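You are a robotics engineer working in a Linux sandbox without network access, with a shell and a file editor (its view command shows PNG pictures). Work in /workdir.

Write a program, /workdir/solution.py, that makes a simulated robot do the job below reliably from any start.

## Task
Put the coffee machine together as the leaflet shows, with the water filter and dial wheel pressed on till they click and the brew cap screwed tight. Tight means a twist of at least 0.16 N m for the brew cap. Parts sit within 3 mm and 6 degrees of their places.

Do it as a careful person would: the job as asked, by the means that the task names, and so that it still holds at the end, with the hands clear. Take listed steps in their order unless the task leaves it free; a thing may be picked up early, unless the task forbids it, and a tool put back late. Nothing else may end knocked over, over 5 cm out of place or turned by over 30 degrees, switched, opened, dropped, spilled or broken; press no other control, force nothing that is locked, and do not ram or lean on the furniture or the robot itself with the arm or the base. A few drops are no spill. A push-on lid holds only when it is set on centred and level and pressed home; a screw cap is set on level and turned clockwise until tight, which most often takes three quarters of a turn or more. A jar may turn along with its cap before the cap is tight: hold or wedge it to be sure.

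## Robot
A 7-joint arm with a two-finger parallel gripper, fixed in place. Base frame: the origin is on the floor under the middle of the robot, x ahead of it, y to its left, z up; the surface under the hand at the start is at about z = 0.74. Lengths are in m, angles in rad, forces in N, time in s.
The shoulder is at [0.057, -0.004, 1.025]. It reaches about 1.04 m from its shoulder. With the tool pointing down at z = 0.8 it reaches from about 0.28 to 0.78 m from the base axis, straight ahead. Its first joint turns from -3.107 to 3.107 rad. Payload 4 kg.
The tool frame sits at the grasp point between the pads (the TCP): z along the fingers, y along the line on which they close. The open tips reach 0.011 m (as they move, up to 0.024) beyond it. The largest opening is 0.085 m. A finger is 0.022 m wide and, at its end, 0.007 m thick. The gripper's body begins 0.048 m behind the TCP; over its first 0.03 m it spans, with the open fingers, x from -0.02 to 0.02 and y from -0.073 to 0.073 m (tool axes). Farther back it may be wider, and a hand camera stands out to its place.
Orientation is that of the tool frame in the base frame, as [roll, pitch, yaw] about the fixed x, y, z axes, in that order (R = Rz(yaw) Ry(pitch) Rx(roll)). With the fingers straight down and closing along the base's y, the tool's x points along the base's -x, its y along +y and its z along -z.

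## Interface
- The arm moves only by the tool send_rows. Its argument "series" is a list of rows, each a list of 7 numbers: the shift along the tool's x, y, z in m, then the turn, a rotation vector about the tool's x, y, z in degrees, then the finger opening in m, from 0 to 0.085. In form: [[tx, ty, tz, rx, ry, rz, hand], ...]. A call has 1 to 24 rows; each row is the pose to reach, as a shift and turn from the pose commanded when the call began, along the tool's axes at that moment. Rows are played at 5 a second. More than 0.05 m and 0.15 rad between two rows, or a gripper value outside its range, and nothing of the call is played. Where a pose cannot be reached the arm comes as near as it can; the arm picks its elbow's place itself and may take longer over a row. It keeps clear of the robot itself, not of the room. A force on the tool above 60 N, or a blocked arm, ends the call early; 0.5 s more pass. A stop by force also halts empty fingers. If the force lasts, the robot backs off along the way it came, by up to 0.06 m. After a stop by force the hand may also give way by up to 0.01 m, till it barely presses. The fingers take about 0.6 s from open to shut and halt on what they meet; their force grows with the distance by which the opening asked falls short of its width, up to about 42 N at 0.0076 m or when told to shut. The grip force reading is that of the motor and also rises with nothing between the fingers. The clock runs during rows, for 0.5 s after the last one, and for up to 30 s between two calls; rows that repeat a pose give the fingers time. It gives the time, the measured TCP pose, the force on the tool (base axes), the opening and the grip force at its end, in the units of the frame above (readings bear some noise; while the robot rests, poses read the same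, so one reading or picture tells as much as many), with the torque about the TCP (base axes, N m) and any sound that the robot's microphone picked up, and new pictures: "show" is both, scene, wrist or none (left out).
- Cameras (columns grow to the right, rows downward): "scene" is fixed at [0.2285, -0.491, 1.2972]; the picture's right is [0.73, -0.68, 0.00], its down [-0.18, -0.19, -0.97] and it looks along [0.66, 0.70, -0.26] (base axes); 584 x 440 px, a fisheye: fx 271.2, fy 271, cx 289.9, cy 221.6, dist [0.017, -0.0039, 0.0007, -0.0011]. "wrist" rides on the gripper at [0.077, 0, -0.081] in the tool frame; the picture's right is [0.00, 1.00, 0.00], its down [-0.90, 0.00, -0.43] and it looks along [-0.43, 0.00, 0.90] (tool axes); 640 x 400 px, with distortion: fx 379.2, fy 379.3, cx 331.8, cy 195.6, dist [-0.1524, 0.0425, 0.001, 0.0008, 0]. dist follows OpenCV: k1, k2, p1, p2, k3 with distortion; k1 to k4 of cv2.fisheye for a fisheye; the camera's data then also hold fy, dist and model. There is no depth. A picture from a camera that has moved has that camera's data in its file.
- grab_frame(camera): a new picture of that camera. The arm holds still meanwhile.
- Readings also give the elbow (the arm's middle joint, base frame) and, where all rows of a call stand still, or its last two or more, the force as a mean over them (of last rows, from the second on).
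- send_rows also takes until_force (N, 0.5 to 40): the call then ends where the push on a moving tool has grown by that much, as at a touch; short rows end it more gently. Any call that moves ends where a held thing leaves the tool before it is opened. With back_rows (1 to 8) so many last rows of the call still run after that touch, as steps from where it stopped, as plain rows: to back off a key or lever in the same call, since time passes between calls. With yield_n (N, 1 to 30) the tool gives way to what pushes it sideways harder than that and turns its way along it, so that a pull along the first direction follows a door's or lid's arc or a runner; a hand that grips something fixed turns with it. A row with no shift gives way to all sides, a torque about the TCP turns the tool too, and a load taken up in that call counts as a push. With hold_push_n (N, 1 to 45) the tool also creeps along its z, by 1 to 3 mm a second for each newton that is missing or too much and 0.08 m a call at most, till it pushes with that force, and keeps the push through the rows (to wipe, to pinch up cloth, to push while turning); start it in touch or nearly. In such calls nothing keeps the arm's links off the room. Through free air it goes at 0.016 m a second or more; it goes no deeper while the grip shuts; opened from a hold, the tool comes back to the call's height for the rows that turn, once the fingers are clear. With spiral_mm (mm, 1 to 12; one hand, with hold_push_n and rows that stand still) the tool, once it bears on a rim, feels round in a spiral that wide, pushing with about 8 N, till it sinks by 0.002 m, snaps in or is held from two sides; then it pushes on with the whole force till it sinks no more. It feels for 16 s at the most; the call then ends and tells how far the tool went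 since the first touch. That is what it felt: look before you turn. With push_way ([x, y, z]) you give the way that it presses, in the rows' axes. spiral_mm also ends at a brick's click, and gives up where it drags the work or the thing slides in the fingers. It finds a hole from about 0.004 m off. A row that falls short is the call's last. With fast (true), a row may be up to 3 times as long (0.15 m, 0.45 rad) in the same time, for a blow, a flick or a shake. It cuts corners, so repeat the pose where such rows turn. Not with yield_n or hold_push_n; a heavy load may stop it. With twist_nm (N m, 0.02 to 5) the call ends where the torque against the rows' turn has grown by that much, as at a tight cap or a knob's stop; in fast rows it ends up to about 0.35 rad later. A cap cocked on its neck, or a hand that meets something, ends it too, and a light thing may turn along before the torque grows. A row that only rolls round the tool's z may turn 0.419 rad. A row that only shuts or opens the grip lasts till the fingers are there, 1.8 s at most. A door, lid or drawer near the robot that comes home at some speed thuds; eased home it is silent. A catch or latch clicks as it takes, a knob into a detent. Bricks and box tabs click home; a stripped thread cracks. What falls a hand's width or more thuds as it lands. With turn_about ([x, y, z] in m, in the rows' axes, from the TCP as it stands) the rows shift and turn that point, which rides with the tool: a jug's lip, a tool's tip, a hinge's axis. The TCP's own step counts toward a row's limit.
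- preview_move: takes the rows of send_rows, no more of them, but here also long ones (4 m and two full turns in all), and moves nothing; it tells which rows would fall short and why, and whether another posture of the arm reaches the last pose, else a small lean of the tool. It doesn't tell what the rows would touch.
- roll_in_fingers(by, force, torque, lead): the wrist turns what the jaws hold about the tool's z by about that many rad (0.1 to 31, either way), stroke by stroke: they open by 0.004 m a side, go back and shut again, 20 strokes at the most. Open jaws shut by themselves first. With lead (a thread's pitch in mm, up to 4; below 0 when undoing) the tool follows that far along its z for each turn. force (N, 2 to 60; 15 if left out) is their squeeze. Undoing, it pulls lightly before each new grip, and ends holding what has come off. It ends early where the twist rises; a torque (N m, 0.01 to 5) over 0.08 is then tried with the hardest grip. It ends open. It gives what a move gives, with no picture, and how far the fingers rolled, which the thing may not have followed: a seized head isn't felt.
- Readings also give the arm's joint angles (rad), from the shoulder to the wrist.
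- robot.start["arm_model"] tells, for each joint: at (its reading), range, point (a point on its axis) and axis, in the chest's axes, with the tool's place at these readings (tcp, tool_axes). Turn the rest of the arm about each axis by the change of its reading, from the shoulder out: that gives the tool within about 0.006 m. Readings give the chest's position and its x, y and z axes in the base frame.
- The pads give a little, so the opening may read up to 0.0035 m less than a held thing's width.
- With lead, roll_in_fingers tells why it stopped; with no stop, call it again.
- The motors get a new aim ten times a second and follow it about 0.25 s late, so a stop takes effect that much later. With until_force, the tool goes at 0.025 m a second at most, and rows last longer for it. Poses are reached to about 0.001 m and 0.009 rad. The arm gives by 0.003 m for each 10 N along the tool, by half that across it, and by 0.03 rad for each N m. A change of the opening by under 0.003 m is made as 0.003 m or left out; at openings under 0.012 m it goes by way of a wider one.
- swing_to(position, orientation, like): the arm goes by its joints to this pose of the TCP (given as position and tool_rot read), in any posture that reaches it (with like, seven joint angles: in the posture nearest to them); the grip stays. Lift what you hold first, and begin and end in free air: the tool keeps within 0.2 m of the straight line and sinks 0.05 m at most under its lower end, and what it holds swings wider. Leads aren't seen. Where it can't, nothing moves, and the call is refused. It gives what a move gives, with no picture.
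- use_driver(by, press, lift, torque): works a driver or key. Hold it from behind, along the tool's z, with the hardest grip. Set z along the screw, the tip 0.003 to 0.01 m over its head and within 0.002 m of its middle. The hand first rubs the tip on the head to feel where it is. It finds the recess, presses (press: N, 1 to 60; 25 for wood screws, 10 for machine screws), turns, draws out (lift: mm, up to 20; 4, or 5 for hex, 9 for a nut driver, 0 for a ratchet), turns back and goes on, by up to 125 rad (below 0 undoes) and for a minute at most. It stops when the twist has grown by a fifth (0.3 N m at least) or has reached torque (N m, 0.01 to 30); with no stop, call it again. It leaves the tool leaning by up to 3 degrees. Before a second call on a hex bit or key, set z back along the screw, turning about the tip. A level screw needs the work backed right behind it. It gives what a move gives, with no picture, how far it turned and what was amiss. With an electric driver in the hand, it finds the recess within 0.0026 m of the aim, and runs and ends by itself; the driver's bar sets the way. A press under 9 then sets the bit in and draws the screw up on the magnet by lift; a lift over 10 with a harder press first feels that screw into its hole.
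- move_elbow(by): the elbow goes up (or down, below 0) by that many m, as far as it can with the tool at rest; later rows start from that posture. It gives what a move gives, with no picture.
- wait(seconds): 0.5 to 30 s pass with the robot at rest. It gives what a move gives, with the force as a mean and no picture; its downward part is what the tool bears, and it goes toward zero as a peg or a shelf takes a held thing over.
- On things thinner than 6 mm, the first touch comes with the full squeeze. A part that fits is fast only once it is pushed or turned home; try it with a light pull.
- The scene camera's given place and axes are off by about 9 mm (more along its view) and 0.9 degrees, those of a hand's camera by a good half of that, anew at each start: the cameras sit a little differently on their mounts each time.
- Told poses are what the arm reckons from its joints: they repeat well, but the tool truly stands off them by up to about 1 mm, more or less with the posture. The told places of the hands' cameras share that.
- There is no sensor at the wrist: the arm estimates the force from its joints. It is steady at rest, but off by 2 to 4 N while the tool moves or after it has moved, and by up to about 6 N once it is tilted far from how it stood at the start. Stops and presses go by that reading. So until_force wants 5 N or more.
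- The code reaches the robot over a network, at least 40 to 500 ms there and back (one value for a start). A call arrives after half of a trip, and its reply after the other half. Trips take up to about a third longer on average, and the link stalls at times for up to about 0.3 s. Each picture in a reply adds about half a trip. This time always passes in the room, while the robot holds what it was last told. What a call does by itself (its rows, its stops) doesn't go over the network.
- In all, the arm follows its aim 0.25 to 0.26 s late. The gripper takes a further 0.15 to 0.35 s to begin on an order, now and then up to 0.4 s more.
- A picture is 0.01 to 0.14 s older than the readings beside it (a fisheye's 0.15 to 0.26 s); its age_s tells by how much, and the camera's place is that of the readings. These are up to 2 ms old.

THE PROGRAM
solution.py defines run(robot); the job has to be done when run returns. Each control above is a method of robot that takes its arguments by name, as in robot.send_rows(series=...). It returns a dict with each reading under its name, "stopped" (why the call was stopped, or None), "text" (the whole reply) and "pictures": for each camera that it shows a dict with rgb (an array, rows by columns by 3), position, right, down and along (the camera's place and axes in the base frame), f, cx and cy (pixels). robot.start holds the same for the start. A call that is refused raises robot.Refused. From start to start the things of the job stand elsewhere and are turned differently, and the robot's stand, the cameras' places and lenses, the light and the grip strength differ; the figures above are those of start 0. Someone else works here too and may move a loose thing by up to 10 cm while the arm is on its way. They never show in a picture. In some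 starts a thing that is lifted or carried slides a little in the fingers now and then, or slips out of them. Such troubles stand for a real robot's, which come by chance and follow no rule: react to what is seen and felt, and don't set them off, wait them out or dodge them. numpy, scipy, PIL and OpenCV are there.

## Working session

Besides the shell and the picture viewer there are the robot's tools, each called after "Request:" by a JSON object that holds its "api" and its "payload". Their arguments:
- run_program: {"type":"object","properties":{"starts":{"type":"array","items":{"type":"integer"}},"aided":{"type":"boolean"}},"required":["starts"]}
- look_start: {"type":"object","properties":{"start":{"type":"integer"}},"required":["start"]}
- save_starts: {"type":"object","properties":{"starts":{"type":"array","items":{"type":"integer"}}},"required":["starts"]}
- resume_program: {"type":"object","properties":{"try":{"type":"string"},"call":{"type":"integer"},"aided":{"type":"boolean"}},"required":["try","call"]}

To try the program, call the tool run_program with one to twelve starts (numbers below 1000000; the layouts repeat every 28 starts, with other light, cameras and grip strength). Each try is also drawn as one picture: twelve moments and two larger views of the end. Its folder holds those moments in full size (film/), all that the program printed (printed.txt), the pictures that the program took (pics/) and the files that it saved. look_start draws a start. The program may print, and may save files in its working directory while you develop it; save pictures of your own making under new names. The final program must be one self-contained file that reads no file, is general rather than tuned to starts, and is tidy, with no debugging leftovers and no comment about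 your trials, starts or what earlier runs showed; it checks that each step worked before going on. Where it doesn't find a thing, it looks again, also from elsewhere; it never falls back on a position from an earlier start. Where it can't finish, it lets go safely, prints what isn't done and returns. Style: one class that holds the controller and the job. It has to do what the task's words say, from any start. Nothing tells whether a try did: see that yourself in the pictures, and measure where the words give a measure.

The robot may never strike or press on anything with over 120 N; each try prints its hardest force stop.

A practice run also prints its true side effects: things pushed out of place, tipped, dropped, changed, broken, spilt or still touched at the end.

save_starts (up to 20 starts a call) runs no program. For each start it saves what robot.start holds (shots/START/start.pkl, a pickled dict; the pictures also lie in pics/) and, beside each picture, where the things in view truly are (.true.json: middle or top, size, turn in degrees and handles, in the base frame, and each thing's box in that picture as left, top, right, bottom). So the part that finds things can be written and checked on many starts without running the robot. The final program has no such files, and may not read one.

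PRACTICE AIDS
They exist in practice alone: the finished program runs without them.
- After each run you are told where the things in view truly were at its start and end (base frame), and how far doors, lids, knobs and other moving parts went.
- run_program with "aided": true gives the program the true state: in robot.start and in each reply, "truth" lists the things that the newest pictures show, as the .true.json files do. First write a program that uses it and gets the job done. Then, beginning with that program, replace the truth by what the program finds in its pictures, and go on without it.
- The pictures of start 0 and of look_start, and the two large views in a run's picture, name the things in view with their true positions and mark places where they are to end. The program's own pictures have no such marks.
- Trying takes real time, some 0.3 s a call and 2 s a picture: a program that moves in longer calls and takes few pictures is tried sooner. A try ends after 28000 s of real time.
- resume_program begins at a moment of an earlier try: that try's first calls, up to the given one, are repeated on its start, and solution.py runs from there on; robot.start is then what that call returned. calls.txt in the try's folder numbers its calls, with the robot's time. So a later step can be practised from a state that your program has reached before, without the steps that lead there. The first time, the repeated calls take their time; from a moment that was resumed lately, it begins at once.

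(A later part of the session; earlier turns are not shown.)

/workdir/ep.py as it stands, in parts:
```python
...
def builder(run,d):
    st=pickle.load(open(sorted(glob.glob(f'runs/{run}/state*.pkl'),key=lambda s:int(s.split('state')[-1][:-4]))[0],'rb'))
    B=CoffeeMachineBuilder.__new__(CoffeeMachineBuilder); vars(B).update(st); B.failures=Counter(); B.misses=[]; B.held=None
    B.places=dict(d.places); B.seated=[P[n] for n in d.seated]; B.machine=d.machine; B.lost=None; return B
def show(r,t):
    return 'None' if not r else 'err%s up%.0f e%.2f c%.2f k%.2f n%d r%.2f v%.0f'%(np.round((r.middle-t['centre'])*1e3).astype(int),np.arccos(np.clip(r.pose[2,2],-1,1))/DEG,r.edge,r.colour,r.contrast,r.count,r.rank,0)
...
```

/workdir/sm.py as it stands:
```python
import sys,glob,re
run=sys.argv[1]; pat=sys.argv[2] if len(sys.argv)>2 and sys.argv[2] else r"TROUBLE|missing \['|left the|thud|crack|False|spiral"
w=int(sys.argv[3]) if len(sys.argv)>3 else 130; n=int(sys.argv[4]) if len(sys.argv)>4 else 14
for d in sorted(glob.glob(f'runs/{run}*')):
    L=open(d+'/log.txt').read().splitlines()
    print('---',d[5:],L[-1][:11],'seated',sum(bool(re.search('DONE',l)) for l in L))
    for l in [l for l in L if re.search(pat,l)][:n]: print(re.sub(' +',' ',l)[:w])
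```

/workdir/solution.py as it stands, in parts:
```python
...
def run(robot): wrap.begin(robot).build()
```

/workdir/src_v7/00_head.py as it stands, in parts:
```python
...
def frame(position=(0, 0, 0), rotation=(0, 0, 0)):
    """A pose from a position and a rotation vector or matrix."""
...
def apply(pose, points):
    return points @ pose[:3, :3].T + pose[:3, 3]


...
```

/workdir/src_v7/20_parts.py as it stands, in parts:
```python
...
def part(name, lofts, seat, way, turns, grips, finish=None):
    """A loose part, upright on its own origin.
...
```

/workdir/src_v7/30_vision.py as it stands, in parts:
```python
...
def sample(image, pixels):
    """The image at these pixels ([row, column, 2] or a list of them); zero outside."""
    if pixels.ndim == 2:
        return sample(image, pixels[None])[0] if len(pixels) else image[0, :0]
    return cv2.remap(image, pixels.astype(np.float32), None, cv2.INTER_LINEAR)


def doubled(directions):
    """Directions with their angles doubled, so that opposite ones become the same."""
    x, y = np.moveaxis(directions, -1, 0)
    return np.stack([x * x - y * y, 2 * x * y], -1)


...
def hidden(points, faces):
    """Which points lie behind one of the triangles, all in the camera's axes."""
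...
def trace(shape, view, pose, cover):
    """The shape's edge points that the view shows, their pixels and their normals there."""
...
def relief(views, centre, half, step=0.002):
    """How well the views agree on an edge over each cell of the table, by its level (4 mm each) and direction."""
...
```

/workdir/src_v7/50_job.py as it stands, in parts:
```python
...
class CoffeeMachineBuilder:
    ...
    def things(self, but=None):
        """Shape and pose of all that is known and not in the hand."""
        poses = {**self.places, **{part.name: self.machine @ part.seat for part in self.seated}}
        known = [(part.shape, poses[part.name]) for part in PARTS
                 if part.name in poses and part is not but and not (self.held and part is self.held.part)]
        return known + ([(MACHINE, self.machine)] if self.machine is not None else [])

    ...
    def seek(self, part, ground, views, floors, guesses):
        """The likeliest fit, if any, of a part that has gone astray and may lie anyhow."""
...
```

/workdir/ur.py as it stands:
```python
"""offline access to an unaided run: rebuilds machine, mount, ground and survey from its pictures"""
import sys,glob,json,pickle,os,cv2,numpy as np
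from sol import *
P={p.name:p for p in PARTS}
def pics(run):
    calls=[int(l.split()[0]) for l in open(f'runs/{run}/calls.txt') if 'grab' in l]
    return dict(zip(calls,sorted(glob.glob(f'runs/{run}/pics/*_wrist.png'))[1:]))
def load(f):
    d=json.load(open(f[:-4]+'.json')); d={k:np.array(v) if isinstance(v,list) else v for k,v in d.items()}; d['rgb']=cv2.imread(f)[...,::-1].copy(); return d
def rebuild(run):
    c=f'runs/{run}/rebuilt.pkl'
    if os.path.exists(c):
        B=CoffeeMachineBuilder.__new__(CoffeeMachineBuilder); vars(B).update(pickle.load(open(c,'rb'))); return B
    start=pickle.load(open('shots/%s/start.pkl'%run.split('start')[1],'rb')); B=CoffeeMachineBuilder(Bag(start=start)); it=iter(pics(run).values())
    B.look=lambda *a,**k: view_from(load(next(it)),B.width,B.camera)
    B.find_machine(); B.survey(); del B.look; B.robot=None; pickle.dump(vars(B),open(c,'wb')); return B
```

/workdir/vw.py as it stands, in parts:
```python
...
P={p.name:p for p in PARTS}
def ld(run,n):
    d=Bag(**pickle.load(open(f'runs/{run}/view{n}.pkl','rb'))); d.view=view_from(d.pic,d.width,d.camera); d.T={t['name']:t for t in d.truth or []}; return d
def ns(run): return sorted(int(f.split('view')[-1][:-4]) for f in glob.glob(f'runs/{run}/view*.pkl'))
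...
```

```bash
cd /workdir; cat wrap.py; cat ep.py; cat t12.py; cat t13.py; ls runs/024_start54 | head -30
```

```text
"""development wrapper: logs, truth errors, state for resume"""
import sys, pickle, time, traceback, os
import numpy as np
import sol
from sol import *
P={p.name:p for p in PARTS}
LOG=open('log.txt','w'); REP=open('replies.txt','w')
def f(v,k=1e3,d=1): return '['+' '.join('%.*f'%(d,x*k) for x in np.ravel(v))+']'
def pf(M): return f(M[:3,3])+f(rotation_of(M),1/DEG)
class Proxy:
    def __init__(s,robot,n=0):
        s.robot=robot; s.start=robot.start; s.Refused=robot.Refused; s.n=n; s.truth={}; s.fresh=set(); s.t=0; s.pics=[]; s.last=robot.start; s.note(robot.start)
    def note(s,r):
        if r.get('truth'):
            s.fresh={t['name'] for t in r['truth']}
            for t in r['truth']: s.truth[t['name']]=t
        s.t=r.get('t',s.t)
    def __getattr__(s,name):
        def call(**kw):
            s.n+=1
            short={k:(v if k!='series' else '%d rows last %s'%(len(v),np.round(v[-1],4).tolist())) for k,v in kw.items()}
            try: r=getattr(s.robot,name)(**kw)
            except s.Refused as e:
                log('REFUSED',name,str(e)[:200],{k:np.round(v,3).tolist() for k,v in kw.items() if k!='series'}); raise
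            s.note(r); s.last=r
            REP.write('#%d %s %s\n%s\n'%(s.n,name,short,r['text'] if name!='grab_frame' else '')); REP.flush()
            extra=[k for k in r if k not in ('stopped','text','t','position','tool_rot','force','mean force','moment','width','grasp_force','joint angles','elbow','truth','pictures','chest position','chest axes','taken','stopped in row') and not k.startswith('joints allow') and not k.startswith('stopped in')]
            if name!='preview_move' and (r.get('stopped') or extra): log('  >',name,'stopped=%s'%str(r.get('stopped'))[:60],{k:r[k] for k in extra},'F',r.get('force'),'at',r.get('position'))
            return r
        return call
RB=None
def log(*a):
    LOG.write('%4d %5.0f '%(RB.n,RB.t)+' '.join(str(x) for x in a)+'\n'); LOG.flush()
def tpose(t):
    return frame((*t['centre'][:2],TABLE))@spin(t['yaw']*DEG)
class Dev(CoffeeMachineBuilder):
    def terr(s,part,pose):
        t=RB.truth.get(part.name)
        if not t or part.name not in RB.fresh: return '-'
        yaw=np.arctan2(pose[1,0],pose[0,0])/DEG-t['yaw']
        return 'err'+f(apply(pose,part.middle)-t['centre'])+(' yaw%.1f'%((yaw+180/part.turns)%(360/part.turns)-180/part.turns) if part.turns else '')+' tilt%s'%t['tilt']
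    def inmachine(s,part):
        t=RB.truth.get(part.name); m=RB.truth.get('coffee machine')
        if not t or part.name not in RB.fresh: return '-'
        return 'TRUE c'+f(apply(inverse(tpose(m)),np.array(t['centre'])),d=0)+' exp'+f(apply(part.seat,part.middle),d=0)+' ft'+f(np.array(t['foot_top_z'])-TABLE,d=0)+' yaw%.0f tilt%s'%((t['yaw']-m['yaw']+180)%360-180,t['tilt'])
    def save(s,tag):
        d={k:v for k,v in vars(s).items() if k not in('robot','seated','held','failures','_found','_fit')}
        d['seated']=[p.name for p in s.seated]; d['held']=s.held and Bag(**{**vars(s.held),'part':s.held.part.name})
        pickle.dump(d,open('state%d.pkl'%RB.n,'wb')); log('== STATE',tag)
    def picture(s):
        v=super().picture()
        RB.pics.append(dict(n=RB.n,pic=v.picture,width=s.width,truth=RB.last.get('truth'),machine=s.machine,places=dict(s.places),seated=[p.name for p in s.seated],
             held=s.held and (s.held.part.name,s.held.pose.copy()),who=sys._getframe(1).f_code.co_name,camera=Bag(**vars(s.camera))))
        if KEEP: pickle.dump(RB.pics[-1],open('view%d.pkl'%RB.n,'wb'))
        RB.pics.clear()
        return v
    def find_machine(s):
        super().find_machine(); t=RB.truth.get('coffee machine')
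        log('machine',pf(s.machine),'err',t and pf(inverse(tpose(t))@s.machine),'mount',pf(inverse(s.camera.told)@s.camera.mount))
    def survey(s):
        super().survey(); log('survey missing',[p.name for p in PARTS if p.name not in s.places])
    def locate(s,part,*a,**k):
        r=super().locate(part,*a,**k); log('located',part.name,*((f(s.places[part.name][:3,3],d=0),'up%.0f'%(np.arccos(np.clip(s.places[part.name][2,2],-1,1))/DEG),s.terr(part,s.places[part.name]),s._insp) if r else ('NOT FOUND',RB.truth.get(part.name)))); return r
    def plan(s,part,*a,**k):
        t0=time.process_time(); pl=super().plan(part,*a,**k)
        if not pl: log('plan NONE'); return pl
        g=pl.grasp; z=g.pose[:3,2]
        log('plan w%.0f lean%.0f at%s g%.1f s%.1f t%.1f%s %.0fs'%(g.width*1e3,np.degrees(np.arctan2(-g.pose[2,0],-z[2])),f(apply(g.pose,UP*fingertip(g.width)),d=0),g.cost,pl.source.cost,pl.target.cost,'' if pl.direct else ' STAGE',time.process_time()-t0))
        return pl
    def plan_shove(s,part):
        r=super().plan_shove(part); log('SHOVE from',f(r.tools[1][:3,3],d=0),'to',f(r.tools[2][:3,3],d=0),'tilt%.0f cost%.1f'%(np.arccos(-r.tools[1][2,2])/DEG,r.cost)); return r
    def pick(s,part,plan):
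        super().pick(part,plan); log('picked width %.1f force %s'%(s.width*1e3,RB.last.get('grasp_force')))
    def see_load(s,*a):
        r=super().see_load(*a); s._loads=[*getattr(s,'_loads',[])[-1:],r]; return r
    def has_slid(s,view):
        before=s.held.seen; r=super().has_slid(view); p=s.held.part; a,b=s._loads; d=b.pose@inverse(before)
        log('  load','SLID' if r else 'same',f((apply(b.pose,p.middle)-apply(before,p.middle))[[0,2]]),'t%.1f e%.2f>%.2f'%(rotation_of(d)[1]/DEG,a.edge,b.edge),s.terr(p,s.tool@s.held.pose)); return r
    def refit(s,*a):
        s._fit=super().refit(*a); return s._fit
    def see_machine(s,view):
        m=super().see_machine(view); log('  machine seen',pf(inverse(s.machine)@m@s.machine),'e%.2f n%d'%(s._fit.edge,s._fit.count),'DOUBT' if s.machine_doubtful else ''); return m
    def remeasure_machine(s):
        old=s.machine; super().remeasure_machine(); log('REMEASURED',pf(inverse(old)@s.machine))
    def fit_flat(s,*a):
        s._found=super().fit_flat(*a); return s._found
    def seek(s,part,*a):
        t0=time.process_time(); r=s._found=super().seek(part,*a); t=RB.truth.get(part.name,{})
        log('  SEEK',r and f(r.middle,d=0)+' up%.0f e%.2f c%.2f r%.2f'%(np.arccos(np.clip(r.pose[2,2],-1,1))/DEG,r.edge,r.colour,r.rank),'true',f(t.get('centre',0),d=0),t.get('tilt'),'' if part.name in RB.fresh else 'OLD','%.0fs'%(time.process_time()-t0)); return r
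    def inspect(s,part,pose,least):
        r=super().inspect(part,pose,least); s._insp=s._found and 'e%.2f c%.2f'%(s._found.edge,s._found.colour)
        if not r: log('  inspect failed',part.name,s._insp)
        return r
    def return_to_seat(s,*a):
        log('  INSEAT'); return super().return_to_seat(*a)
    def can_follow(s,poses):
        r=super().can_follow(poses)
        if not r: log('  NOROAD',RB.last.get('text','')[:150])
        return r
    def advance(s,goal,way,force,*a,**k):
        r=super().advance(goal,way,force,*a,**k); log('  advance short %.1f'%(r*1e3),'off',f((s.tool-goal)[:3,3]),'F',f(s.force,1)); return r
    def press(s,way,force,**k):
        a=s.tool; r=super().press(way,force,**k); log('  press',force,k,'moved',f((s.tool-a)[:3,3]),'F',f(s.force,1),'fast',s.fast); return r
    def let_go(s,*a,**k):
        if s.held and s.machine is not None: log('  letgo at',pf(inverse(s.machine@s.held.part.seat)@s.tool@s.held.pose)[:40],'F',f(s.force,1))
        return super().let_go(*a,**k)
    def check(s,part,*a,**k):
        n=RB.n; r=super().check(part,*a,**k); g=s._fit; off=inverse(s.machine@part.seat)@g.pose
        log('  check',part.name,f(apply(off,part.middle)-part.middle),f(rotation_of(off),1/DEG),'e%.2f c%.2f n%d calls%d'%(g.edge,g.colour,g.count,RB.n-n),r,s.inmachine(part)); return r
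    def bring(s,part,to_seat):
        s.save(part.name); r=super().bring(part,to_seat); log(('DONE' if to_seat else 'CLEARED') if r else 'FAILED',part.name,s.inmachine(part)); return r
    def low_road(s,*a):
        r=super().low_road(*a); L=s.load_points(); log('  road n%d'%len(r),' '.join('%d'%((apply(t,L)[:,2].min()-TABLE)*1e3) for t in r[::3])); return r
class Dropper(Dev):
    """lets each part fall once, at a random moment"""
    def insert(s,part,target):
        if part.name not in s.dropped:
            s.dropped.add(part.name); tools=s.tools_for(target.pose,target.way); u=s.dice.random(); load=s.load_points()
            if u<s.mix[0]:
                s.go(tools[0],tools[1:]); seat=s.see_machine(s.picture())@target.pose; tools=s.tools_for(seat,target.way)
                w=[tools[0]]
                for t in tools[1:-1]: w+=line(w[-1],t,.005)
                k=s.dice.integers(len(w)); how='seat'; w+=[w[-1]]*2
            else:
                sw=strain(s.arm,np.array(tools)).argmin(); road=s.low_road(tools[0],postures(s.arm,tools[0])[sw],np.concatenate([hand_points(round(s.width,3)),load]))
                if not s.can_follow(road): s.dropped.discard(part.name); return super().insert(part,target)
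                w=[s.tool]
                for t in road: w+=line(w[-1],t,.03)
                k=s.dice.integers(len(w)); how='road'; w+=[w[-1]]*2
            if k>3: s.follow(w[1:k-2])
            poses=w[max(1,k-2):k+3]; held=s.held; s.held=None; rows=s.rows_to(poses); s.opening=min(OPEN,s.width+.005)
            for r in rows[-3:]: r[6]=s.opening
            s.take(s.robot.send_rows(series=rows))
            s.places.pop(part.name); s.lost=s.tool@held.pose
            log('DROP',how,part.name,'at',f(apply(inverse(s.machine),apply(s.lost,part.middle)),d=0),'seat',f(apply(part.seat,part.middle),d=0))
            s.set_fingers(s.opening)
            raise Trouble('dropped on purpose')
        return super().insert(part,target)
def dropper(robot,mix=(.15,),state=None):
    B=begin(robot,Dropper,state); B.dropped=set(); B.mix=mix; B.dice=np.random.default_rng(int(os.getcwd().split('start')[-1].split('_')[0])); return B
KEEP=True
_init=Trouble.__init__
def _tinit(self,*a): _init(self,*a); log('!! TROUBLE',*a,'in',sys._getframe(1).f_code.co_name,'<',sys._getframe(2).f_code.co_name,'<',sys._getframe(3).f_code.co_name)
Trouble.__init__=_tinit
def begin(robot,cls=None,state=None):
    global RB
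    cls=cls or Dev
    if state is None:
        RB=Proxy(robot); return cls(RB)
    RB=Proxy(robot,int(state.split('state')[-1][:-4])); B=cls.__new__(cls); d=pickle.load(open(state,'rb')); vars(B).update(d); B.robot=RB
    B.failures=Counter(); B.seated=[P[n] for n in B.seated]
    if B.held: B.held.part=P[B.held.part]
    return B
"""replays search/inspect episodes offline"""
from vw import *
import time,re
def builder(run,d):
    st=pickle.load(open(sorted(glob.glob(f'runs/{run}/state*.pkl'),key=lambda s:int(s.split('state')[-1][:-4]))[0],'rb'))
    B=CoffeeMachineBuilder.__new__(CoffeeMachineBuilder); vars(B).update(st); B.failures=Counter(); B.misses=[]; B.held=None
    B.places=dict(d.places); B.seated=[P[n] for n in d.seated]; B.machine=d.machine; B.lost=None; return B
def show(r,t):
    return 'None' if not r else 'err%s up%.0f e%.2f c%.2f k%.2f n%d r%.2f v%.0f'%(np.round((r.middle-t['centre'])*1e3).astype(int),np.arccos(np.clip(r.pose[2,2],-1,1))/DEG,r.edge,r.colour,r.contrast,r.count,r.rank,0)
def episode(run,n,name,half,k=3,lost=None,top=0):
    D=[ld(run,m) for m in [m for m in ns(run) if m<=n][-k:]]; p=P[name]; t=[d.T[name] for d in D if name in d.T][-1]; B=builder(run,D[-1]); B.places.pop(name,None)
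    V=[d.view for d in D]; c=np.array(t['centre']); B.lost=frame(c+(.01,.01,.03)); t0=time.process_time()
    fits=[]; w=B.weigh
    def spy(*a): fits.append(w(*a)); return fits[-1]
    B.weigh=spy
    r=B.seek(p,relief(V,c,half),V,FLOORS,[frame(c-p.middle+(.003,.003,0))])
    print(run[4:],n,name,'tilt',t['tilt'],show(r,t),'%.0fs'%(time.process_time()-t0))
    seen=[r]
    for f in sorted(fits,key=lambda f:-f.rank):
        if len(seen)>top: break
        if all(g is None or norm(f.middle-g.middle)>.01 or f.pose[:3,2]@g.pose[:3,2]<.9 for g in seen): seen.append(f); print('      ',show(f,t),'p%.2f'%f.prior)
    return r
if __name__=='__main__':
    for run,n,name,half,k in (('017_start35',112,'drip cup',.3,3),('017_start35',125,'drip cup',.12,3),('017_start35',160,'drip cup',.12,3),('017_start35',216,'drip cup',.12,2),('017_start35',189,'drip cup',.12,2),('017_start35',280,'drip cup',.12,2),('017_start35',302,'drip cup',.12,2),
        ('017_start27',481,'coffee capsule',.3,3),('017_start27',492,'coffee capsule',.12,3),('017_start27',285,'water filter',.3,3),('017_start31',133,'drip grid',.3,3),('017_start30',223,'dial wheel',.3,3),('017_start27',62,'capsule bin',.3,3)):
        episode(run,n,name,half,k,top=0)
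from ep import *
for run,n,name in (('018_start25',393,'water tank'),('018_start24',344,'water tank'),('018_start32',879,'tank lid'),('018_start39',75,'capsule bin'),('018_start24',1337,'tank lid')):
    p=P[name]; D=[ld(run,m) for m in [m for m in ns(run) if m<=n][-3:]]; V=[d.view for d in D]; t=[d.T[name] for d in D if name in d.T][-1]; B=builder(run,D[-1]); B.places.pop(name,None)
    c=np.array(t['centre']); B.lost=frame(c); r=B.seek(p,relief(V,c,.12),V,FLOORS,[frame(c-p.middle)]); B.places[name]=r.pose
    t0=time.process_time(); pl=B.plan(p); t1=time.process_time()
    try: o=B.plan_shove(p); s=np.round(np.array([o.tools[1][:3,3],o.tools[2][:3,3]])*1e3).tolist(),round(np.arccos(-o.tools[1][2,2])/DEG),round(o.cost,1)
    except Trouble as e: s=e
    print(run,name,show(r,t),'at',c,'plan',pl and (round(pl.cost,1),pl.direct),'%.0fs'%(t1-t0),'shove',s,'%.0fs'%(time.process_time()-t1))
from ur import *
B=rebuild('021_start54'); p=P['water filter']; print(len(B.places),np.round(B.places[p.name],3),np.round(B.machine,3),B.arm.shoulder)
B.machine=frame((.448,.396,TABLE))@spin(-43*DEG)
for q in PARTS[:5]: B.places.pop(q.name); B.seated.append(q)
pose=B.places[p.name]; print('in machine',np.round(inverse(B.machine)@pose,3))
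im=np.uint8(np.clip(B.ground.hill/.28*255,0,255)); im=cv2.cvtColor(im,cv2.COLOR_GRAY2BGR); im[B.ground.inside>0,1]=80
for sh,po in B.things():
    for q in ((apply(po,sh.skin)-B.ground.cells[0,0])[:,:2]/.005).astype(int): im[q[1],q[0]]=(0,0,255)
cv2.imwrite('a.png',cv2.resize(im[::-1],None,fx=2,fy=2,interpolation=0))
poses=[pose@t for t in p.twins]; tools=np.array(poses)[None]@np.array([g.pose for g in p.grasps])[:,None]
s=B.site(p,p.grasps,poses,np.array(down(.03,0)),wide=True)
R=[]
for i,g in enumerate(p.grasps):
    for k in range(24):
        t=tools[i,k]
        if -t[2,2]>np.cos(62*DEG):
            path=[shifted(t,UP*.03),t]; parting=[t,B.backed(t,.025),B.backed(t)]
            gap=min(B.clearance(path,hand_points(g.width),p),B.clearance(parting,hand_points(g.wide),p))
            if gap>-.004: R.append((gap*1e3,strain(B.arm,np.array(path+parting[1:])).min(),i,k,g.width*1e3,np.degrees(np.arccos(-t[2,2])),np.round(t[:3,2],2),np.round(t[:3,0],2),B.hills(path).dip))
R.sort(key=lambda r:-r[0]); print(len(R))
for r in R[:8]: print(*[np.round(x,2) for x in r])
print('reachable'); 
for r in [r for r in R if r[1]<np.inf][:10]: print(*[np.round(x,2) for x in r])
B.seated.pop(); import time; t0=time.process_time()
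pl=B.plan(p); print('before tank',pl and (pl.cost,pl.source.cost,pl.target.cost,pl.grasp.width),time.process_time()-t0)
calls.txt
film
film.png
log.txt
pics
printed.txt
replies.txt
solution.py
state105.pkl
state140.pkl
state174.pkl
state359.pkl
state37.pkl
state389.pkl
state75.pkl
view10.pkl
view101.pkl
view105.pkl
view109.pkl
view114.pkl
view119.pkl
view12.pkl
view126.pkl
view130.pkl
view136.pkl
view14.pkl
view140.pkl
view144.pkl
view148.pkl
view153.pkl
```

```bash
cd /workdir; grep -n -A40 'STATE dial' runs/024_start62/log.txt | cut -c1-200 | head -90; python3 sm.py 024_ 'NOROAD|REFUSED|TROUBLE|CLEARED' 170 | grep -v 'no grasp' | head -60
```

```text
58: 209   466 == STATE dial wheel
59- 217   481 located dial wheel [462 -152 740] up0 err[-1.3 1.9 0.5] tilt0 e0.53 c0.98
60- 217   481 plan w32 lean-5 at[0 0 8] g0.6 s0.4 t0.4 4s
61- 228   502   > send_rows stopped=stopped in row 8: the held thing left the tool; the commande {} F [1.7, -1.2, 0.1] at [0.4611, -0.1552, 0.8019]
62- 228   502 !! TROUBLE it slipped out of the fingers in take < follow < pick
63- 236   519   SEEK [612 -210 803] up90 e0.55 c0.91 r0.43 true [438 -155 756] 90  9s
64- 244   542   SEEK [598 -233 803] up90 e0.48 c0.84 r0.34 true [438 -155 756] 90  12s
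65- 244   542 located dial wheel [601 -224 803] up90 err[160.2 -77.9 47.1] tilt90 e0.48 c0.84
66- 244   542 plan w32 lean30 at[0 0 8] g0.6 s2.7 t1.9 2s
67- 248   573 !! TROUBLE it is no longer where it was in pick < pick < bring
68- 258   598   SEEK [606 -208 803] up90 e0.44 c0.68 r0.25 true [438 -155 756] 90  10s
69- 258   598 located dial wheel [603 -217 803] up90 err[167.8 -53.1 47.1] tilt90 e0.44 c0.68
70- 258   598 plan w32 lean-90 at[0 4 8] g0.3 s0.1 t0.1 STAGE 1s
71- 270   638 !! TROUBLE the fingers missed it in pick < pick < bring
72- 280   667   SEEK [597 -232 804] up99 e0.53 c0.82 r0.32 true [438 -155 756] 90  13s
73- 280   667 located dial wheel [594 -241 806] up99 err[159.0 -77.2 47.9] tilt90 e0.53 c0.82
74- 280   667 plan w32 lean90 at[-0 -4 8] g0.3 s0.3 t0.1 STAGE 1s
75- 284   697 !! TROUBLE it is no longer where it was in pick < pick < bring
76- 292   717   SEEK [596 -232 801] up87 e0.44 c0.86 r0.27 true [438 -155 756] 90  13s
77- 292   717 located dial wheel [593 -240 801] up87 err[158.4 -76.5 45.3] tilt90 e0.44 c0.86
78- 292   717 plan w32 lean90 at[0 0 8] g0.6 s0.1 t0.0 STAGE 1s
79- 301   756 !! TROUBLE the fingers missed it in pick < pick < bring
80- 309   776   SEEK [596 -232 803] up90 e0.46 c0.85 r0.24 true [438 -155 756] 90  12s
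81- 309   776 located dial wheel [600 -223 803] up90 err[158.2 -77.1 47.1] tilt90 e0.46 c0.85
82- 309   776 plan w32 lean-30 at[0 0 8] g0.6 s2.7 t1.9 2s
83- 313   805 !! TROUBLE it is no longer where it was in pick < pick < bring
84- 321   819   SEEK [560 -250 756] up90 e0.33 c0.77 r0.23 true [438 -155 756] 90  10s
85- 321   819   inspect failed dial wheel e0.33 c0.77
86- 327   852   SEEK [616 -221 803] up90 e0.59 c1.00 r0.50 true [438 -155 756] 90  9s
87- 334   873   SEEK [609 -205 802] up105 e0.44 c0.71 r0.28 true [438 -155 756] 90  10s
88- 334   873 located dial wheel [613 -197 805] up105 err[171.3 -50.4 46.1] tilt90 e0.44 c0.71
89- 334   873 plan w32 lean-90 at[0 0 8] g0.6 s0.3 t0.0 STAGE 1s
90- 338   892 !! TROUBLE it is no longer where it was in pick < pick < bring
91- 348   909   SEEK [688 -300 754] up84 e0.38 c0.73 r0.22 true [438 -155 756] 90  12s
92- 348   909   inspect failed dial wheel e0.38 c0.73
93- 354   944   SEEK [619 -243 803] up90 e0.45 c0.98 r0.38 true [438 -155 756] 90  11s
94- 361   974   SEEK [560 -250 756] up90 e0.30 c0.80 r0.22 true [438 -155 756] 90  12s
95- 361   974   inspect failed dial wheel e0.30 c0.80
96- 377  1010   SEEK [561 -181 760] up94 e0.39 c0.98 r0.31 true [438 -155 756] 90  8s
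97- 389  1041   SEEK [546 -216 756] up90 e0.25 c0.86 r0.20 true [438 -155 756] 90  12s
98- 389  1041   inspect failed dial wheel e0.25 c0.86
--- 024_start28  538  1229  seated 11
 57 137 !! TROUBLE it has slid in the fingers in insert < bring < bring
 129 305 !! TROUBLE it slipped out of the fingers in take < follow < move
 263 625 !! TROUBLE it has slid in the fingers in insert < bring < bring
 375 841 !! TROUBLE it slipped out of the fingers in take < follow < pick
--- 024_start36  492  1068  seated 11
 58 127 !! TROUBLE it has slid in the fingers in insert < bring < bring
 79 169 !! TROUBLE it is no longer where it was in pick < pick < bring
--- 024_start46  465  1131  seated 11
 69 167 REFUSED swing_to it found no way there; nothing moved {'position': [0.031, 0.538, 0.965], 'like': [1.701, 0.35, 0.0, 1.828, 0.267, 0.526, 2.645], 'orientation': [
 102 232 REFUSED swing_to it found no way there; nothing moved {'position': [0.061, 0.47, 0.965], 'like': [1.871, 0.426, -0.0, 1.706, 0.55, 1.05, 1.345], 'orientation': [
 343 806 !! TROUBLE it is no longer where it was in pick < pick < bring
 392 928 REFUSED swing_to it found no way there; nothing moved {'position': [0.129, 0.352, 0.995], 'like': [1.705, 0.347, -0.0, 1.72, 0.391, 1.372, 0.831], 'orientation':
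--- 024_start49  490   971  seated 11
 197 395 !! TROUBLE it has slid in the fingers in insert < bring < bring
--- 024_start50  667  1619  seated 11
 93 213 !! TROUBLE it slipped out of the fingers in take < follow < pick
 117 305 !! TROUBLE it is no longer where it was in pick < pick < bring
 144 387 !! TROUBLE it has slid in the fingers in insert < bring < bring
 209 530 !! TROUBLE it has slid in the fingers in insert < bring < bring
 288 696 !! TROUBLE it has slid in the fingers in insert < bring < bring
 290 704 !! TROUBLE it slipped out of the fingers in take < follow < move
 359 873 !! TROUBLE it has slid in the fingers in insert < bring < bring
 497 1160 !! TROUBLE it slipped out of the fingers in take < follow < pick
 589 1383 !! TROUBLE it slipped out of the fingers in take < follow < move
--- 024_start54  553  1886  seated 5
 111 245 REFUSED swing_to it found no way there; nothing moved {'position': [-0.014, 0.568, 0.965], 'like': [1.864, 0.635, 0.0, 1.274, 0.332, 1.188, -1.487], 'orientation
 188 399 !! TROUBLE it is no longer where it was in pick < pick < bring
--- 024_start58  430   979  seated 11
--- 024_start62  813  2040  seated 11
 122 238 !! TROUBLE it is no longer where it was in pick < pick < bring
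 164 349 !! TROUBLE it slipped out of the fingers in take < follow < move
 228 502 !! TROUBLE it slipped out of the fingers in take < follow < pick
 248 573 !! TROUBLE it is no longer where it was in pick < pick < bring
 270 638 !! TROUBLE the fingers missed it in pick < pick < bring
 284 697 !! TROUBLE it is no longer where it was in pick < pick < bring
 301 756 !! TROUBLE the fingers missed it in pick < pick < bring
 313 805 !! TROUBLE it is no longer where it was in pick < pick < bring
 338 892 !! TROUBLE it is no longer where it was in pick < pick < bring
 578 1512 !! TROUBLE it has slid in the fingers in insert < bring < bring
 670 1702 !! TROUBLE it has slid in the fingers in insert < bring < bring
```

```bash
cd /workdir; sed -n 98,125p runs/024_start62/log.txt | cut -c1-200; cat mo.py; cat vw.py; ls runs/024_start62 | grep view | sed 's/view//;s/.pkl//' | sort -n | tr '\n' ' '
```

```text
 389  1041   inspect failed dial wheel e0.25 c0.86
 396  1077   SEEK [574 -193 772] up90 e0.42 c0.73 r0.24 true [438 -155 756] 90  11s
 406  1104   SEEK [545 -217 756] up90 e0.35 c0.91 r0.29 true [438 -155 756] 90  12s
 406  1104   inspect failed dial wheel e0.35 c0.91
 424  1154   SEEK [580 580 756] up80 e0.74 c0.99 r0.59 true [438 -155 756] 90  5s
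 435  1194   SEEK None true [438 -155 756] 90  5s
 435  1194   inspect failed dial wheel None
 454  1226   SEEK [432 -156 758] up153 e0.35 c0.99 r0.28 true [438 -155 756] 90  9s
 465  1253   SEEK [437 -154 756] up90 e0.39 c0.90 r0.32 true [438 -155 756] 90  10s
 465  1253 located dial wheel [445 -148 756] up90 err[-1.2 1.3 0.1] tilt90 e0.39 c0.90
 465  1253 plan w32 lean30 at[0 0 8] g0.6 s3.7 t1.9 2s
 478  1289 picked width 32.0 force 30.3
 478  1289   road n55 30 25 25 27 28 27 26 25 40 37 26 26 26 27 27 26 39 66 60
 483  1305   load same [0.0 0.2] t-0.1 e0.45>0.46 err[-0.0 0.3 1.3] tilt2
 483  1305   machine seen [0.1 -2.1 0.8][-0.0 -0.1 0.1] e0.42 n374 
 485  1309   advance short 2.7 off [0.4 -0.1 2.7] F [-1.2 -1.1 5.3]
 486  1309   load same [-0.1 0.1] t-0.9 e0.49>0.51 err[0.2 0.3 2.1] tilt3
 487  1311   > send_rows stopped=None {'heard': 'snap'} F [-7.4, 1.3, 17.6] at [0.7234, -0.2552, 0.8004]
 488  1312   press 18 {} moved [-0.7 0.3 -2.2] F [-4.7 0.6 11.5] fast True
 488  1312   letgo at [-0.1 -1.7 1.5][-0.5 -0.8 165.5] F [-4.7 0.6 11.5]
 490  1316 DONE dial wheel TRUE c[64 -56 40] exp[63 -56 40] ft[30 49] yaw-13 tilt0
 490  1316 == STATE water tank
 496  1327 located water tank [396 -376 740] up0 err[-0.4 1.8 0.4] yaw0.2 tilt0 e0.52 c0.98
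 496  1327 plan w58 lean-10 at[2 -0 82] g0.0 s0.1 t0.2 0s
 504  1339 picked width 58.0 force 31.0
 504  1339   road n28 30 25 25 25 25 42 74 73 45 35
 508  1347   load same [-0.1 2.0] t0.1 e0.44>0.54 err[-2.2 0.8 2.8] yaw-0.3 tilt0
 508  1347   machine seen [0.3 -0.6 0.2][0.0 -0.0 -0.1] e0.33 n509 
"""mo.py RUN cols calls... : montage of wrist pictures by call number (a-b for a range)"""
import sys,cv2,numpy as np,glob
run=glob.glob('runs/'+sys.argv[1])[0]; T=[]; cols=int(sys.argv[2]); w=1600//cols
calls=[int(l.split()[0]) for l in open(run+'/calls.txt') if 'grab' in l]; pics=dict(zip(calls,sorted(glob.glob(run+'/pics/*_wrist.png'))[1:]))
N=[c for a in sys.argv[3:] for c in calls if int(a.split('-')[0])<=c<=int(a.split('-')[-1])]
for n in N:
    im=cv2.imread(pics[n]); im=cv2.resize(im,(w,w*5//8),interpolation=cv2.INTER_AREA); cv2.putText(im,str(n),(5,20),0,0.7,(0,255,255),2); T.append(im)
T+=[np.zeros_like(T[0])]*(-len(T)%cols)
cv2.imwrite('a.png',np.vstack([np.hstack(T[i:i+cols]) for i in range(0,len(T),cols)]))
from sol import *
import pickle,sys,glob
P={p.name:p for p in PARTS}
def ld(run,n):
    d=Bag(**pickle.load(open(f'runs/{run}/view{n}.pkl','rb'))); d.view=view_from(d.pic,d.width,d.camera); d.T={t['name']:t for t in d.truth or []}; return d
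def ns(run): return sorted(int(f.split('view')[-1][:-4]) for f in glob.glob(f'runs/{run}/view*.pkl'))
def tone(im,g=.6):
    im=im.astype(np.float32)/255; im=im/np.percentile(im,99.7); return (np.clip(im,0,1)**g*255).astype(np.uint8)
def draw(d,sc=1,items=None,crop=None,label=''):
    im=cv2.resize(tone(d.pic['rgb'][...,::-1]),None,fx=sc,fy=sc,interpolation=cv2.INTER_CUBIC); v=d.view
    if items is None:
        items=[(MACHINE,v.from_base@d.machine,(0,255,0))] if d.machine is not None else []
        items+=[(P[n].shape,v.from_base@d.machine@P[n].seat,(255,255,0)) for n in d.seated]
        if d.held: items.append((P[d.held[0]].shape,inverse(d.camera.mount)@d.held[1],(0,0,255)))
    for shape,pose,c in items:
        for p in trace(shape,v,pose,NO_FACES)[1]: cv2.circle(im,tuple(((p+.5)*sc-.5).round().astype(int)),0 if sc<2 else 1,c,-1)
    if crop: x,y,w,h=[int(k*sc) for k in crop]; im=im[y:y+h,x:x+w]
    im=im[::-1,::-1].copy(); cv2.putText(im,label,(5,15),0,.5,(0,255,255)); return im
def mont(T,cols,out='a.png'):
    T=list(T)+[np.zeros_like(T[0])]*(-len(T)%cols)
    cv2.imwrite(out,np.vstack([np.hstack(T[i*cols:i*cols+cols]) for i in range(len(T)//cols)]))
if __name__=='__main__':
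    run,cols,sc=sys.argv[1],int(sys.argv[2]),float(sys.argv[3]); plain=sys.argv[4]=='p'
    mont([draw(ld(run,int(n)),sc,[] if plain else None,label=n) for n in sys.argv[5:]],cols)
2 4 6 8 10 12 14 16 18 20 23 25 27 29 31 33 35 37 40 44 49 56 61 65 80 84 89 96 101 104 108 113 117 122 127 131 134 136 138 141 145 149 154 161 168 170 172 175 179 183 188 192 197 201 205 209 213 217 222 227 232 234 236 239 242 244 248 253 256 258 262 275 278 280 284 287 290 292 296 304 307 309 313 316 319 321 323 325 327 329 332 334 338 343 346 348 350 352 354 356 359 361 363 365 367 369 371 373 375 377 381 385 389 392 394 396 398 402 406 410 412 414 416 418 420 422 424 427 431 435 440 442 444 446 448 450 452 454 457 461 465 470 477 483 486 494 496 499 503 508 515 519 523 527 532 536 541 549 552 555 562 567 578 582 591 594 598 605 610 613 622 626 631 636 641 644 648 652 656 659 666 670 674 683 687 690 696 701 707 711 715 719 724 731 736 742 746 750 754 757 761 766 772 778 782 786 791 796 801 804 808 811 813 
```

```bash
cd /workdir; OMP_NUM_THREADS=1 python3 vw.py 024_start62 3 0.8 p 222 227 232 234 236 239 242 244 457
```

```text
(no output)
```

View /workdir/a.png

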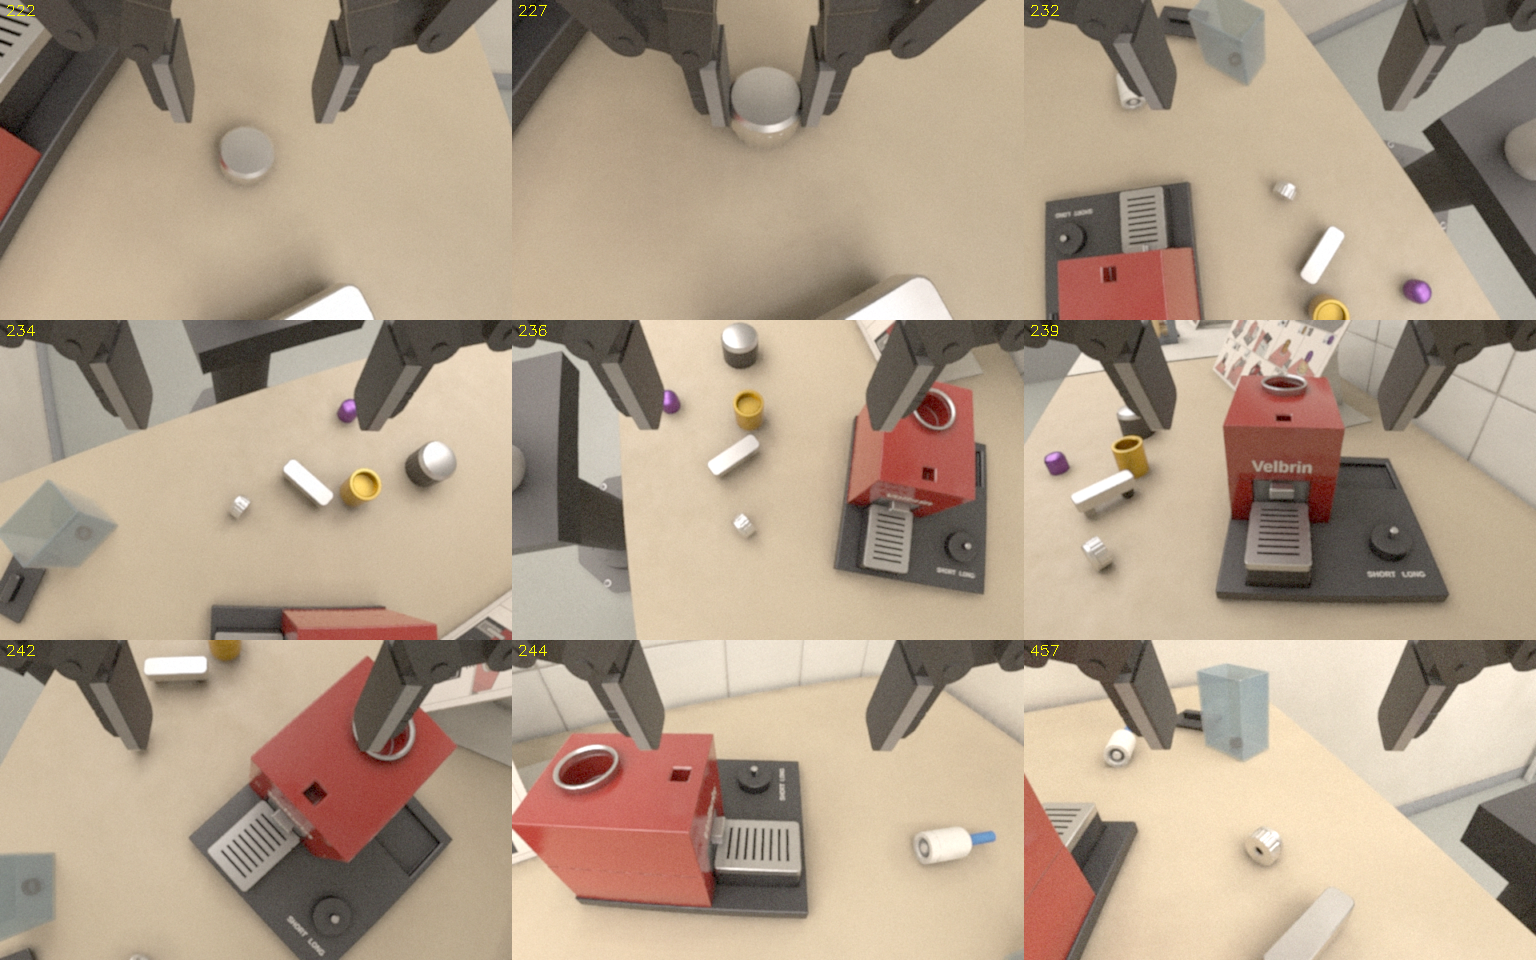

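```bash
cd /workdir; cat ed.py; cat > t17.py <<'EOF'
from ep import *
def support(view,pixels,normals):
    return (np.array([sample(view.edges, pixels + aside * normals) for aside in (-1, 0, 1)]) * doubled(normals)).sum(2).max(0)
def through(B,part,fits,views):
    known=[]
    for view in views:
        cover=B.cover(part)(view); pts=[];sup=[]
        for shape,pose in B.things(part):
            points,pixels,normals=trace(shape,view,view.from_base@pose,cover)
            if len(points): pts.append(apply(view.from_base@pose,points)); sup.append(support(view,pixels,normals))
        known.append((view,np.concatenate(pts),np.concatenate(sup)) if pts else None)
    out=[]
    for f in fits:
        s=np.concatenate([np.zeros(0)]+[sup[hidden(pts,apply(view.from_base@f.pose,part.shape.faces))] for view,pts,sup in filter(None,known)])
        out.append((len(s),s.mean() if len(s) else 0,s.sum()))
    return out
def ep(run,n,name,half,k=3,top=4,at=None):
    D=[ld(run,m) for m in [m for m in ns(run) if m<=n][-k:]]; p=P[name]; t=[d.T[name] for d in [ld(run,m) for m in [m for m in ns(run) if m<=n][-8:]] if name in d.T][-1]; B=builder(run,D[-1]); B.places.pop(name,None)
    V=[d.view for d in D]; c=np.array(t['centre']); cc=c if at is None else np.array(at); B.lost=frame(cc+(.01,.01,.03)); t0=time.process_time()
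    fits=[]; w=B.weigh
    def spy(*a): fits.append(w(*a)); return fits[-1]
    B.weigh=spy
    r=B.seek(p,relief(V,cc,half),V,FLOORS,[frame(cc-p.middle+(.003,.003,0))])
    print(run[4:],n,name,'tilt',t['tilt'],show(r,t),'%.0fs'%(time.process_time()-t0))
    seen=[r] if r else []
    for f in sorted(fits,key=lambda f:-f.rank):
        if len(seen)>top: break
        if all(norm(f.middle-g.middle)>.015 for g in seen): seen.append(f)
    near=[f for f in fits if norm(f.middle-c)<.008]
    if near: seen.append(max(near,key=lambda f:f.rank))
    for f,x in zip(seen,through(B,p,seen,V)): print('      ',show(f,t),'p%.2f'%f.prior,'through n%d m%.2f s%.0f'%x)
if __name__=='__main__':
    ep('024_start62',236,'dial wheel',.3)
    ep('024_start62',244,'dial wheel',.12,at=(.612,-.21,.803))
    ep('024_start62',327,'dial wheel',.3)
    ep('024_start62',354,'dial wheel',.3)
    for a in (('017_start35',112,'drip cup',.3,3),('017_start35',125,'drip cup',.12,3),('017_start27',481,'coffee capsule',.3,3),('017_start27',285,'water filter',.3,3),('017_start31',133,'drip grid',.3,3),('017_start30',223,'dial wheel',.3,3),('017_start27',62,'capsule bin',.3,3),('018_start32',879,'tank lid',.12,3)):
        ep(*a,top=2)
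EOF
OMP_NUM_THREADS=1 timeout 560 python3 t17.py
```

```text
class F:
    def __init__(s,name): s.p='/workdir/src/'+name if name[0].isdigit() else name; s.s=open(s.p).read()
    def rep(s,a,b):
        assert s.s.count(a)==1,(s.s.count(a),a); s.s=s.s.replace(a,b); return s
    def swap(s,a,b,new):
        i=s.s.index(a); j=s.s.index(b,i); s.s=s.s[:i]+new+s.s[j:]; return s
    def __enter__(s): return s
    def __exit__(s,e,*a):
        if not e: open(s.p,'w').write(s.s)
start62 236 dial wheel tilt 90 err[171 -61  47] up90 e0.56 c0.95 k0.00 n277 r0.45 v0 10s
       err[171 -61  47] up90 e0.56 c0.95 k0.00 n277 r0.45 v0 p0.85 through n411 m0.69 s283
       err[ 21 113   0] up90 e0.65 c0.97 k0.00 n116 r0.58 v0 p0.92 through n12 m0.91 s11
       err[-19  93   0] up90 e0.64 c0.93 k0.00 n116 r0.55 v0 p0.92 through n12 m0.94 s11
       err[177 -46  47] up90 e0.55 c0.93 k0.00 n277 r0.43 v0 p0.85 through n416 m0.71 s296
       err[164 -80  47] up90 e0.57 c0.86 k0.00 n274 r0.42 v0 p0.85 through n277 m0.54 s151
       err[ 0 -4  0] up90 e0.40 c0.99 k0.00 n451 r0.36 v0 p0.92 through n0 m0.00 s0
start62 244 dial wheel tilt 90 err[160 -77  47] up90 e0.48 c0.85 k0.00 n440 r0.35 v0 12s
       err[160 -77  47] up90 e0.48 c0.85 k0.00 n440 r0.35 v0 p0.85 through n552 m0.72 s395
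       err[180 -75  16] up90 e0.67 c0.73 k0.00 n45 r0.38 v0 p0.78 through n0 m0.00 s0
       err[ 217 -132    0] up90 e0.30 c0.72 k0.00 n428 r0.20 v0 p0.92 through n33 m0.77 s25
       err[175 -84  47] up90 e0.36 c0.70 k0.00 n439 r0.20 v0 p0.78 through n614 m0.72 s440
       err[157 -76  28] up16 e0.28 c0.86 k0.00 n332 r0.20 v0 p0.81 through n420 m0.68 s286
start62 327 dial wheel tilt 90 err[178 -67  47] up90 e0.62 c1.00 k0.00 n451 r0.53 v0 11s
       err[178 -67  47] up90 e0.62 c1.00 k0.00 n451 r0.53 v0 p0.85 through n566 m0.81 s459
       err[167 -81  22] up96 e0.80 c0.99 k0.00 n132 r0.59 v0 p0.74 through n222 m0.84 s188
       err[182 -89  16] up90 e0.62 c0.97 k0.00 n47 r0.51 v0 p0.85 through n0 m0.00 s0
       err[-24  91   0] up90 e0.52 c0.96 k0.00 n156 r0.46 v0 p0.92 through n12 m0.90 s11
       err[171 -84  47] up90 e0.54 c1.00 k0.00 n365 r0.45 v0 p0.85 through n359 m0.84 s300
       err[-5  0  2] up165 e0.36 c0.99 k0.00 n651 r0.29 v0 p0.81 through n0 m0.00 s0
start62 354 dial wheel tilt 90 err[192 -39  16] up93 e0.64 c0.97 k0.00 n39 r0.47 v0 11s
       err[192 -39  16] up93 e0.64 c0.97 k0.00 n39 r0.47 v0 p0.74 through n0 m0.00 s0
       err[166 -80  20] up98 e0.77 c0.99 k0.00 n102 r0.57 v0 p0.74 through n175 m0.90 s157
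       err[173 -73  47] up90 e0.56 c1.00 k0.00 n389 r0.48 v0 p0.85 through n565 m0.81 s459
       err[-27  92  -7] up0 e0.49 c0.97 k0.00 n180 r0.47 v0 p1.00 through n21 m0.25 s5
       err[183 -88  16] up90 e0.56 c0.97 k0.00 n45 r0.46 v0 p0.85 through n0 m0.00 s0
       err[-7  1 -1] up167 e0.36 c0.99 k0.00 n652 r0.29 v0 p0.81 through n0 m0.00 s0
start35 112 drip cup tilt 0 err[-1 -1  0] up0 e0.68 c0.92 k0.00 n1209 r0.63 v0 17s
       err[-1 -1  0] up0 e0.68 c0.92 k0.00 n1209 r0.63 v0 p1.00 through n0 m0.00 s0
       err[  1   0 -16] up172 e0.73 c0.98 k0.00 n632 r0.57 v0 p0.81 through n0 m0.00 s0
       err[ 101 -106  -13] up175 e0.55 c0.97 k0.00 n535 r0.43 v0 p0.81 through n295 m0.77 s227
       err[-1 -1  0] up0 e0.68 c0.92 k0.00 n1209 r0.63 v0 p1.00 through n0 m0.00 s0
start35 125 drip cup tilt 0 err[ 0 -1  0] up0 e0.77 c0.99 k0.00 n1190 r0.76 v0 19s
       err[ 0 -1  0] up0 e0.77 c0.99 k0.00 n1190 r0.76 v0 p1.00 through n0 m0.00 s0
       err[14 -6  0] up180 e0.42 c0.83 k0.00 n540 r0.32 v0 p0.92 through n0 m0.00 s0
       err[ 76 -93  -2] up18 e0.35 c0.97 k0.00 n1141 r0.30 v0 p0.88 through n262 m0.70 s183
       err[ 0 -1  0] up0 e0.77 c0.99 k0.00 n1190 r0.76 v0 p1.00 through n0 m0.00 s0
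start27 481 coffee capsule tilt 0 err[ 0 -1  0] up0 e0.76 c0.99 k0.00 n338 r0.75 v0 7s
       err[ 0 -1  0] up0 e0.76 c0.99 k0.00 n338 r0.75 v0 p1.00 through n0 m0.00 s0
       err[ -70 -213  122] up97 e0.37 c0.08 k0.00 n131 r0.02 v0 p0.69 through n19 m0.80 s15
       err[ -62 -176   10] up26 e0.28 c0.04 k0.00 n235 r0.01 v0 p0.88 through n116 m0.32 s38
       err[ 0 -1  0] up0 e0.76 c0.99 k0.00 n338 r0.75 v0 p1.00 through n0 m0.00 s0
start27 285 water filter tilt 90 err[ 0 -1  0] up90 e0.74 c0.97 k0.00 n664 r0.72 v0 8s
       err[ 0 -1  0] up90 e0.74 c0.97 k0.00 n664 r0.72 v0 p1.00 through n0 m0.00 s0
       err[ 3 -5 27] up18 e0.26 c0.75 k0.00 n705 r0.17 v0 p0.88 through n0 m0.00 s0
       err[ 5 12 29] up19 e0.31 c0.57 k0.00 n720 r0.15 v0 p0.88 through n0 m0.00 s0
       err[ 0 -1  0] up90 e0.74 c0.97 k0.00 n664 r0.72 v0 p1.00 through n0 m0.00 s0
start31 133 drip grid tilt 0 err[0 0 0] up0 e0.86 c1.00 k0.00 n2478 r0.86 v0 13s
       err[0 0 0] up0 e0.86 c1.00 k0.00 n2478 r0.86 v0 p1.00 through n0 m0.00 s0
       err[  50 -118    0] up180 e0.49 c0.91 k0.45 n880 r0.41 v0 p0.92 through n247 m0.63 s154
       err[  51 -134    0] up180 e0.43 c0.84 k0.33 n762 r0.34 v0 p0.92 through n194 m0.55 s106
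       err[0 0 0] up0 e0.86 c1.00 k0.00 n2478 r0.86 v0 p1.00 through n0 m0.00 s0
start30 223 dial wheel tilt 0 err[ 0 -1  4] up8 e0.83 c0.95 k0.00 n389 r0.69 v0 11s
       err[ 0 -1  4] up8 e0.83 c0.95 k0.00 n389 r0.69 v0 p0.88 through n68 m0.08 s6
       err[-40 110  -9] up90 e0.70 c0.91 k0.00 n45 r0.54 v0 p0.85 through n0 m0.00 s0
       err[  9 108  22] up90 e0.60 c1.00 k0.00 n429 r0.51 v0 p0.85 through n592 m0.87 s515
       err[ 1 -1  5] up7 e0.84 c0.94 k0.00 n385 r0.69 v0 p0.88 through n66 m0.06 s4
start27 62 capsule bin tilt 0 err[-1 -2  0] up0 e0.54 c1.00 k0.00 n1294 r0.54 v0 22s
       err[-1 -2  0] up0 e0.54 c1.00 k0.00 n1294 r0.54 v0 p1.00 through n0 m0.00 s0
       err[185  77   0] up0 e0.53 c0.80 k0.00 n607 r0.43 v0 p1.00 through n482 m0.77 s370
       err[  51 -149    0] up180 e0.49 c0.92 k0.00 n450 r0.42 v0 p0.92 through n308 m0.63 s194
       err[-1 -2  0] up0 e0.54 c1.00 k0.00 n1294 r0.54 v0 p1.00 through n0 m0.00 s0
start32 879 tank lid tilt 14 err[ 0 -2 -1] up14 e0.68 c0.99 k0.00 n1059 r0.59 v0 11s
       err[ 0 -2 -1] up14 e0.68 c0.99 k0.00 n1059 r0.59 v0 p0.88 through n70 m0.09 s6
       err[ -6  19 -10] up0 e0.22 c0.75 k0.00 n934 r0.16 v0 p1.00 through n11 m0.11 s1
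       err[-14 -64   6] up0 e0.18 c0.95 k0.00 n763 r0.16 v0 p0.92 through n163 m0.69 s112
       err[ 0 -2 -1] up14 e0.68 c0.99 k0.00 n1057 r0.59 v0 p0.88 through n70 m0.09 s6
```

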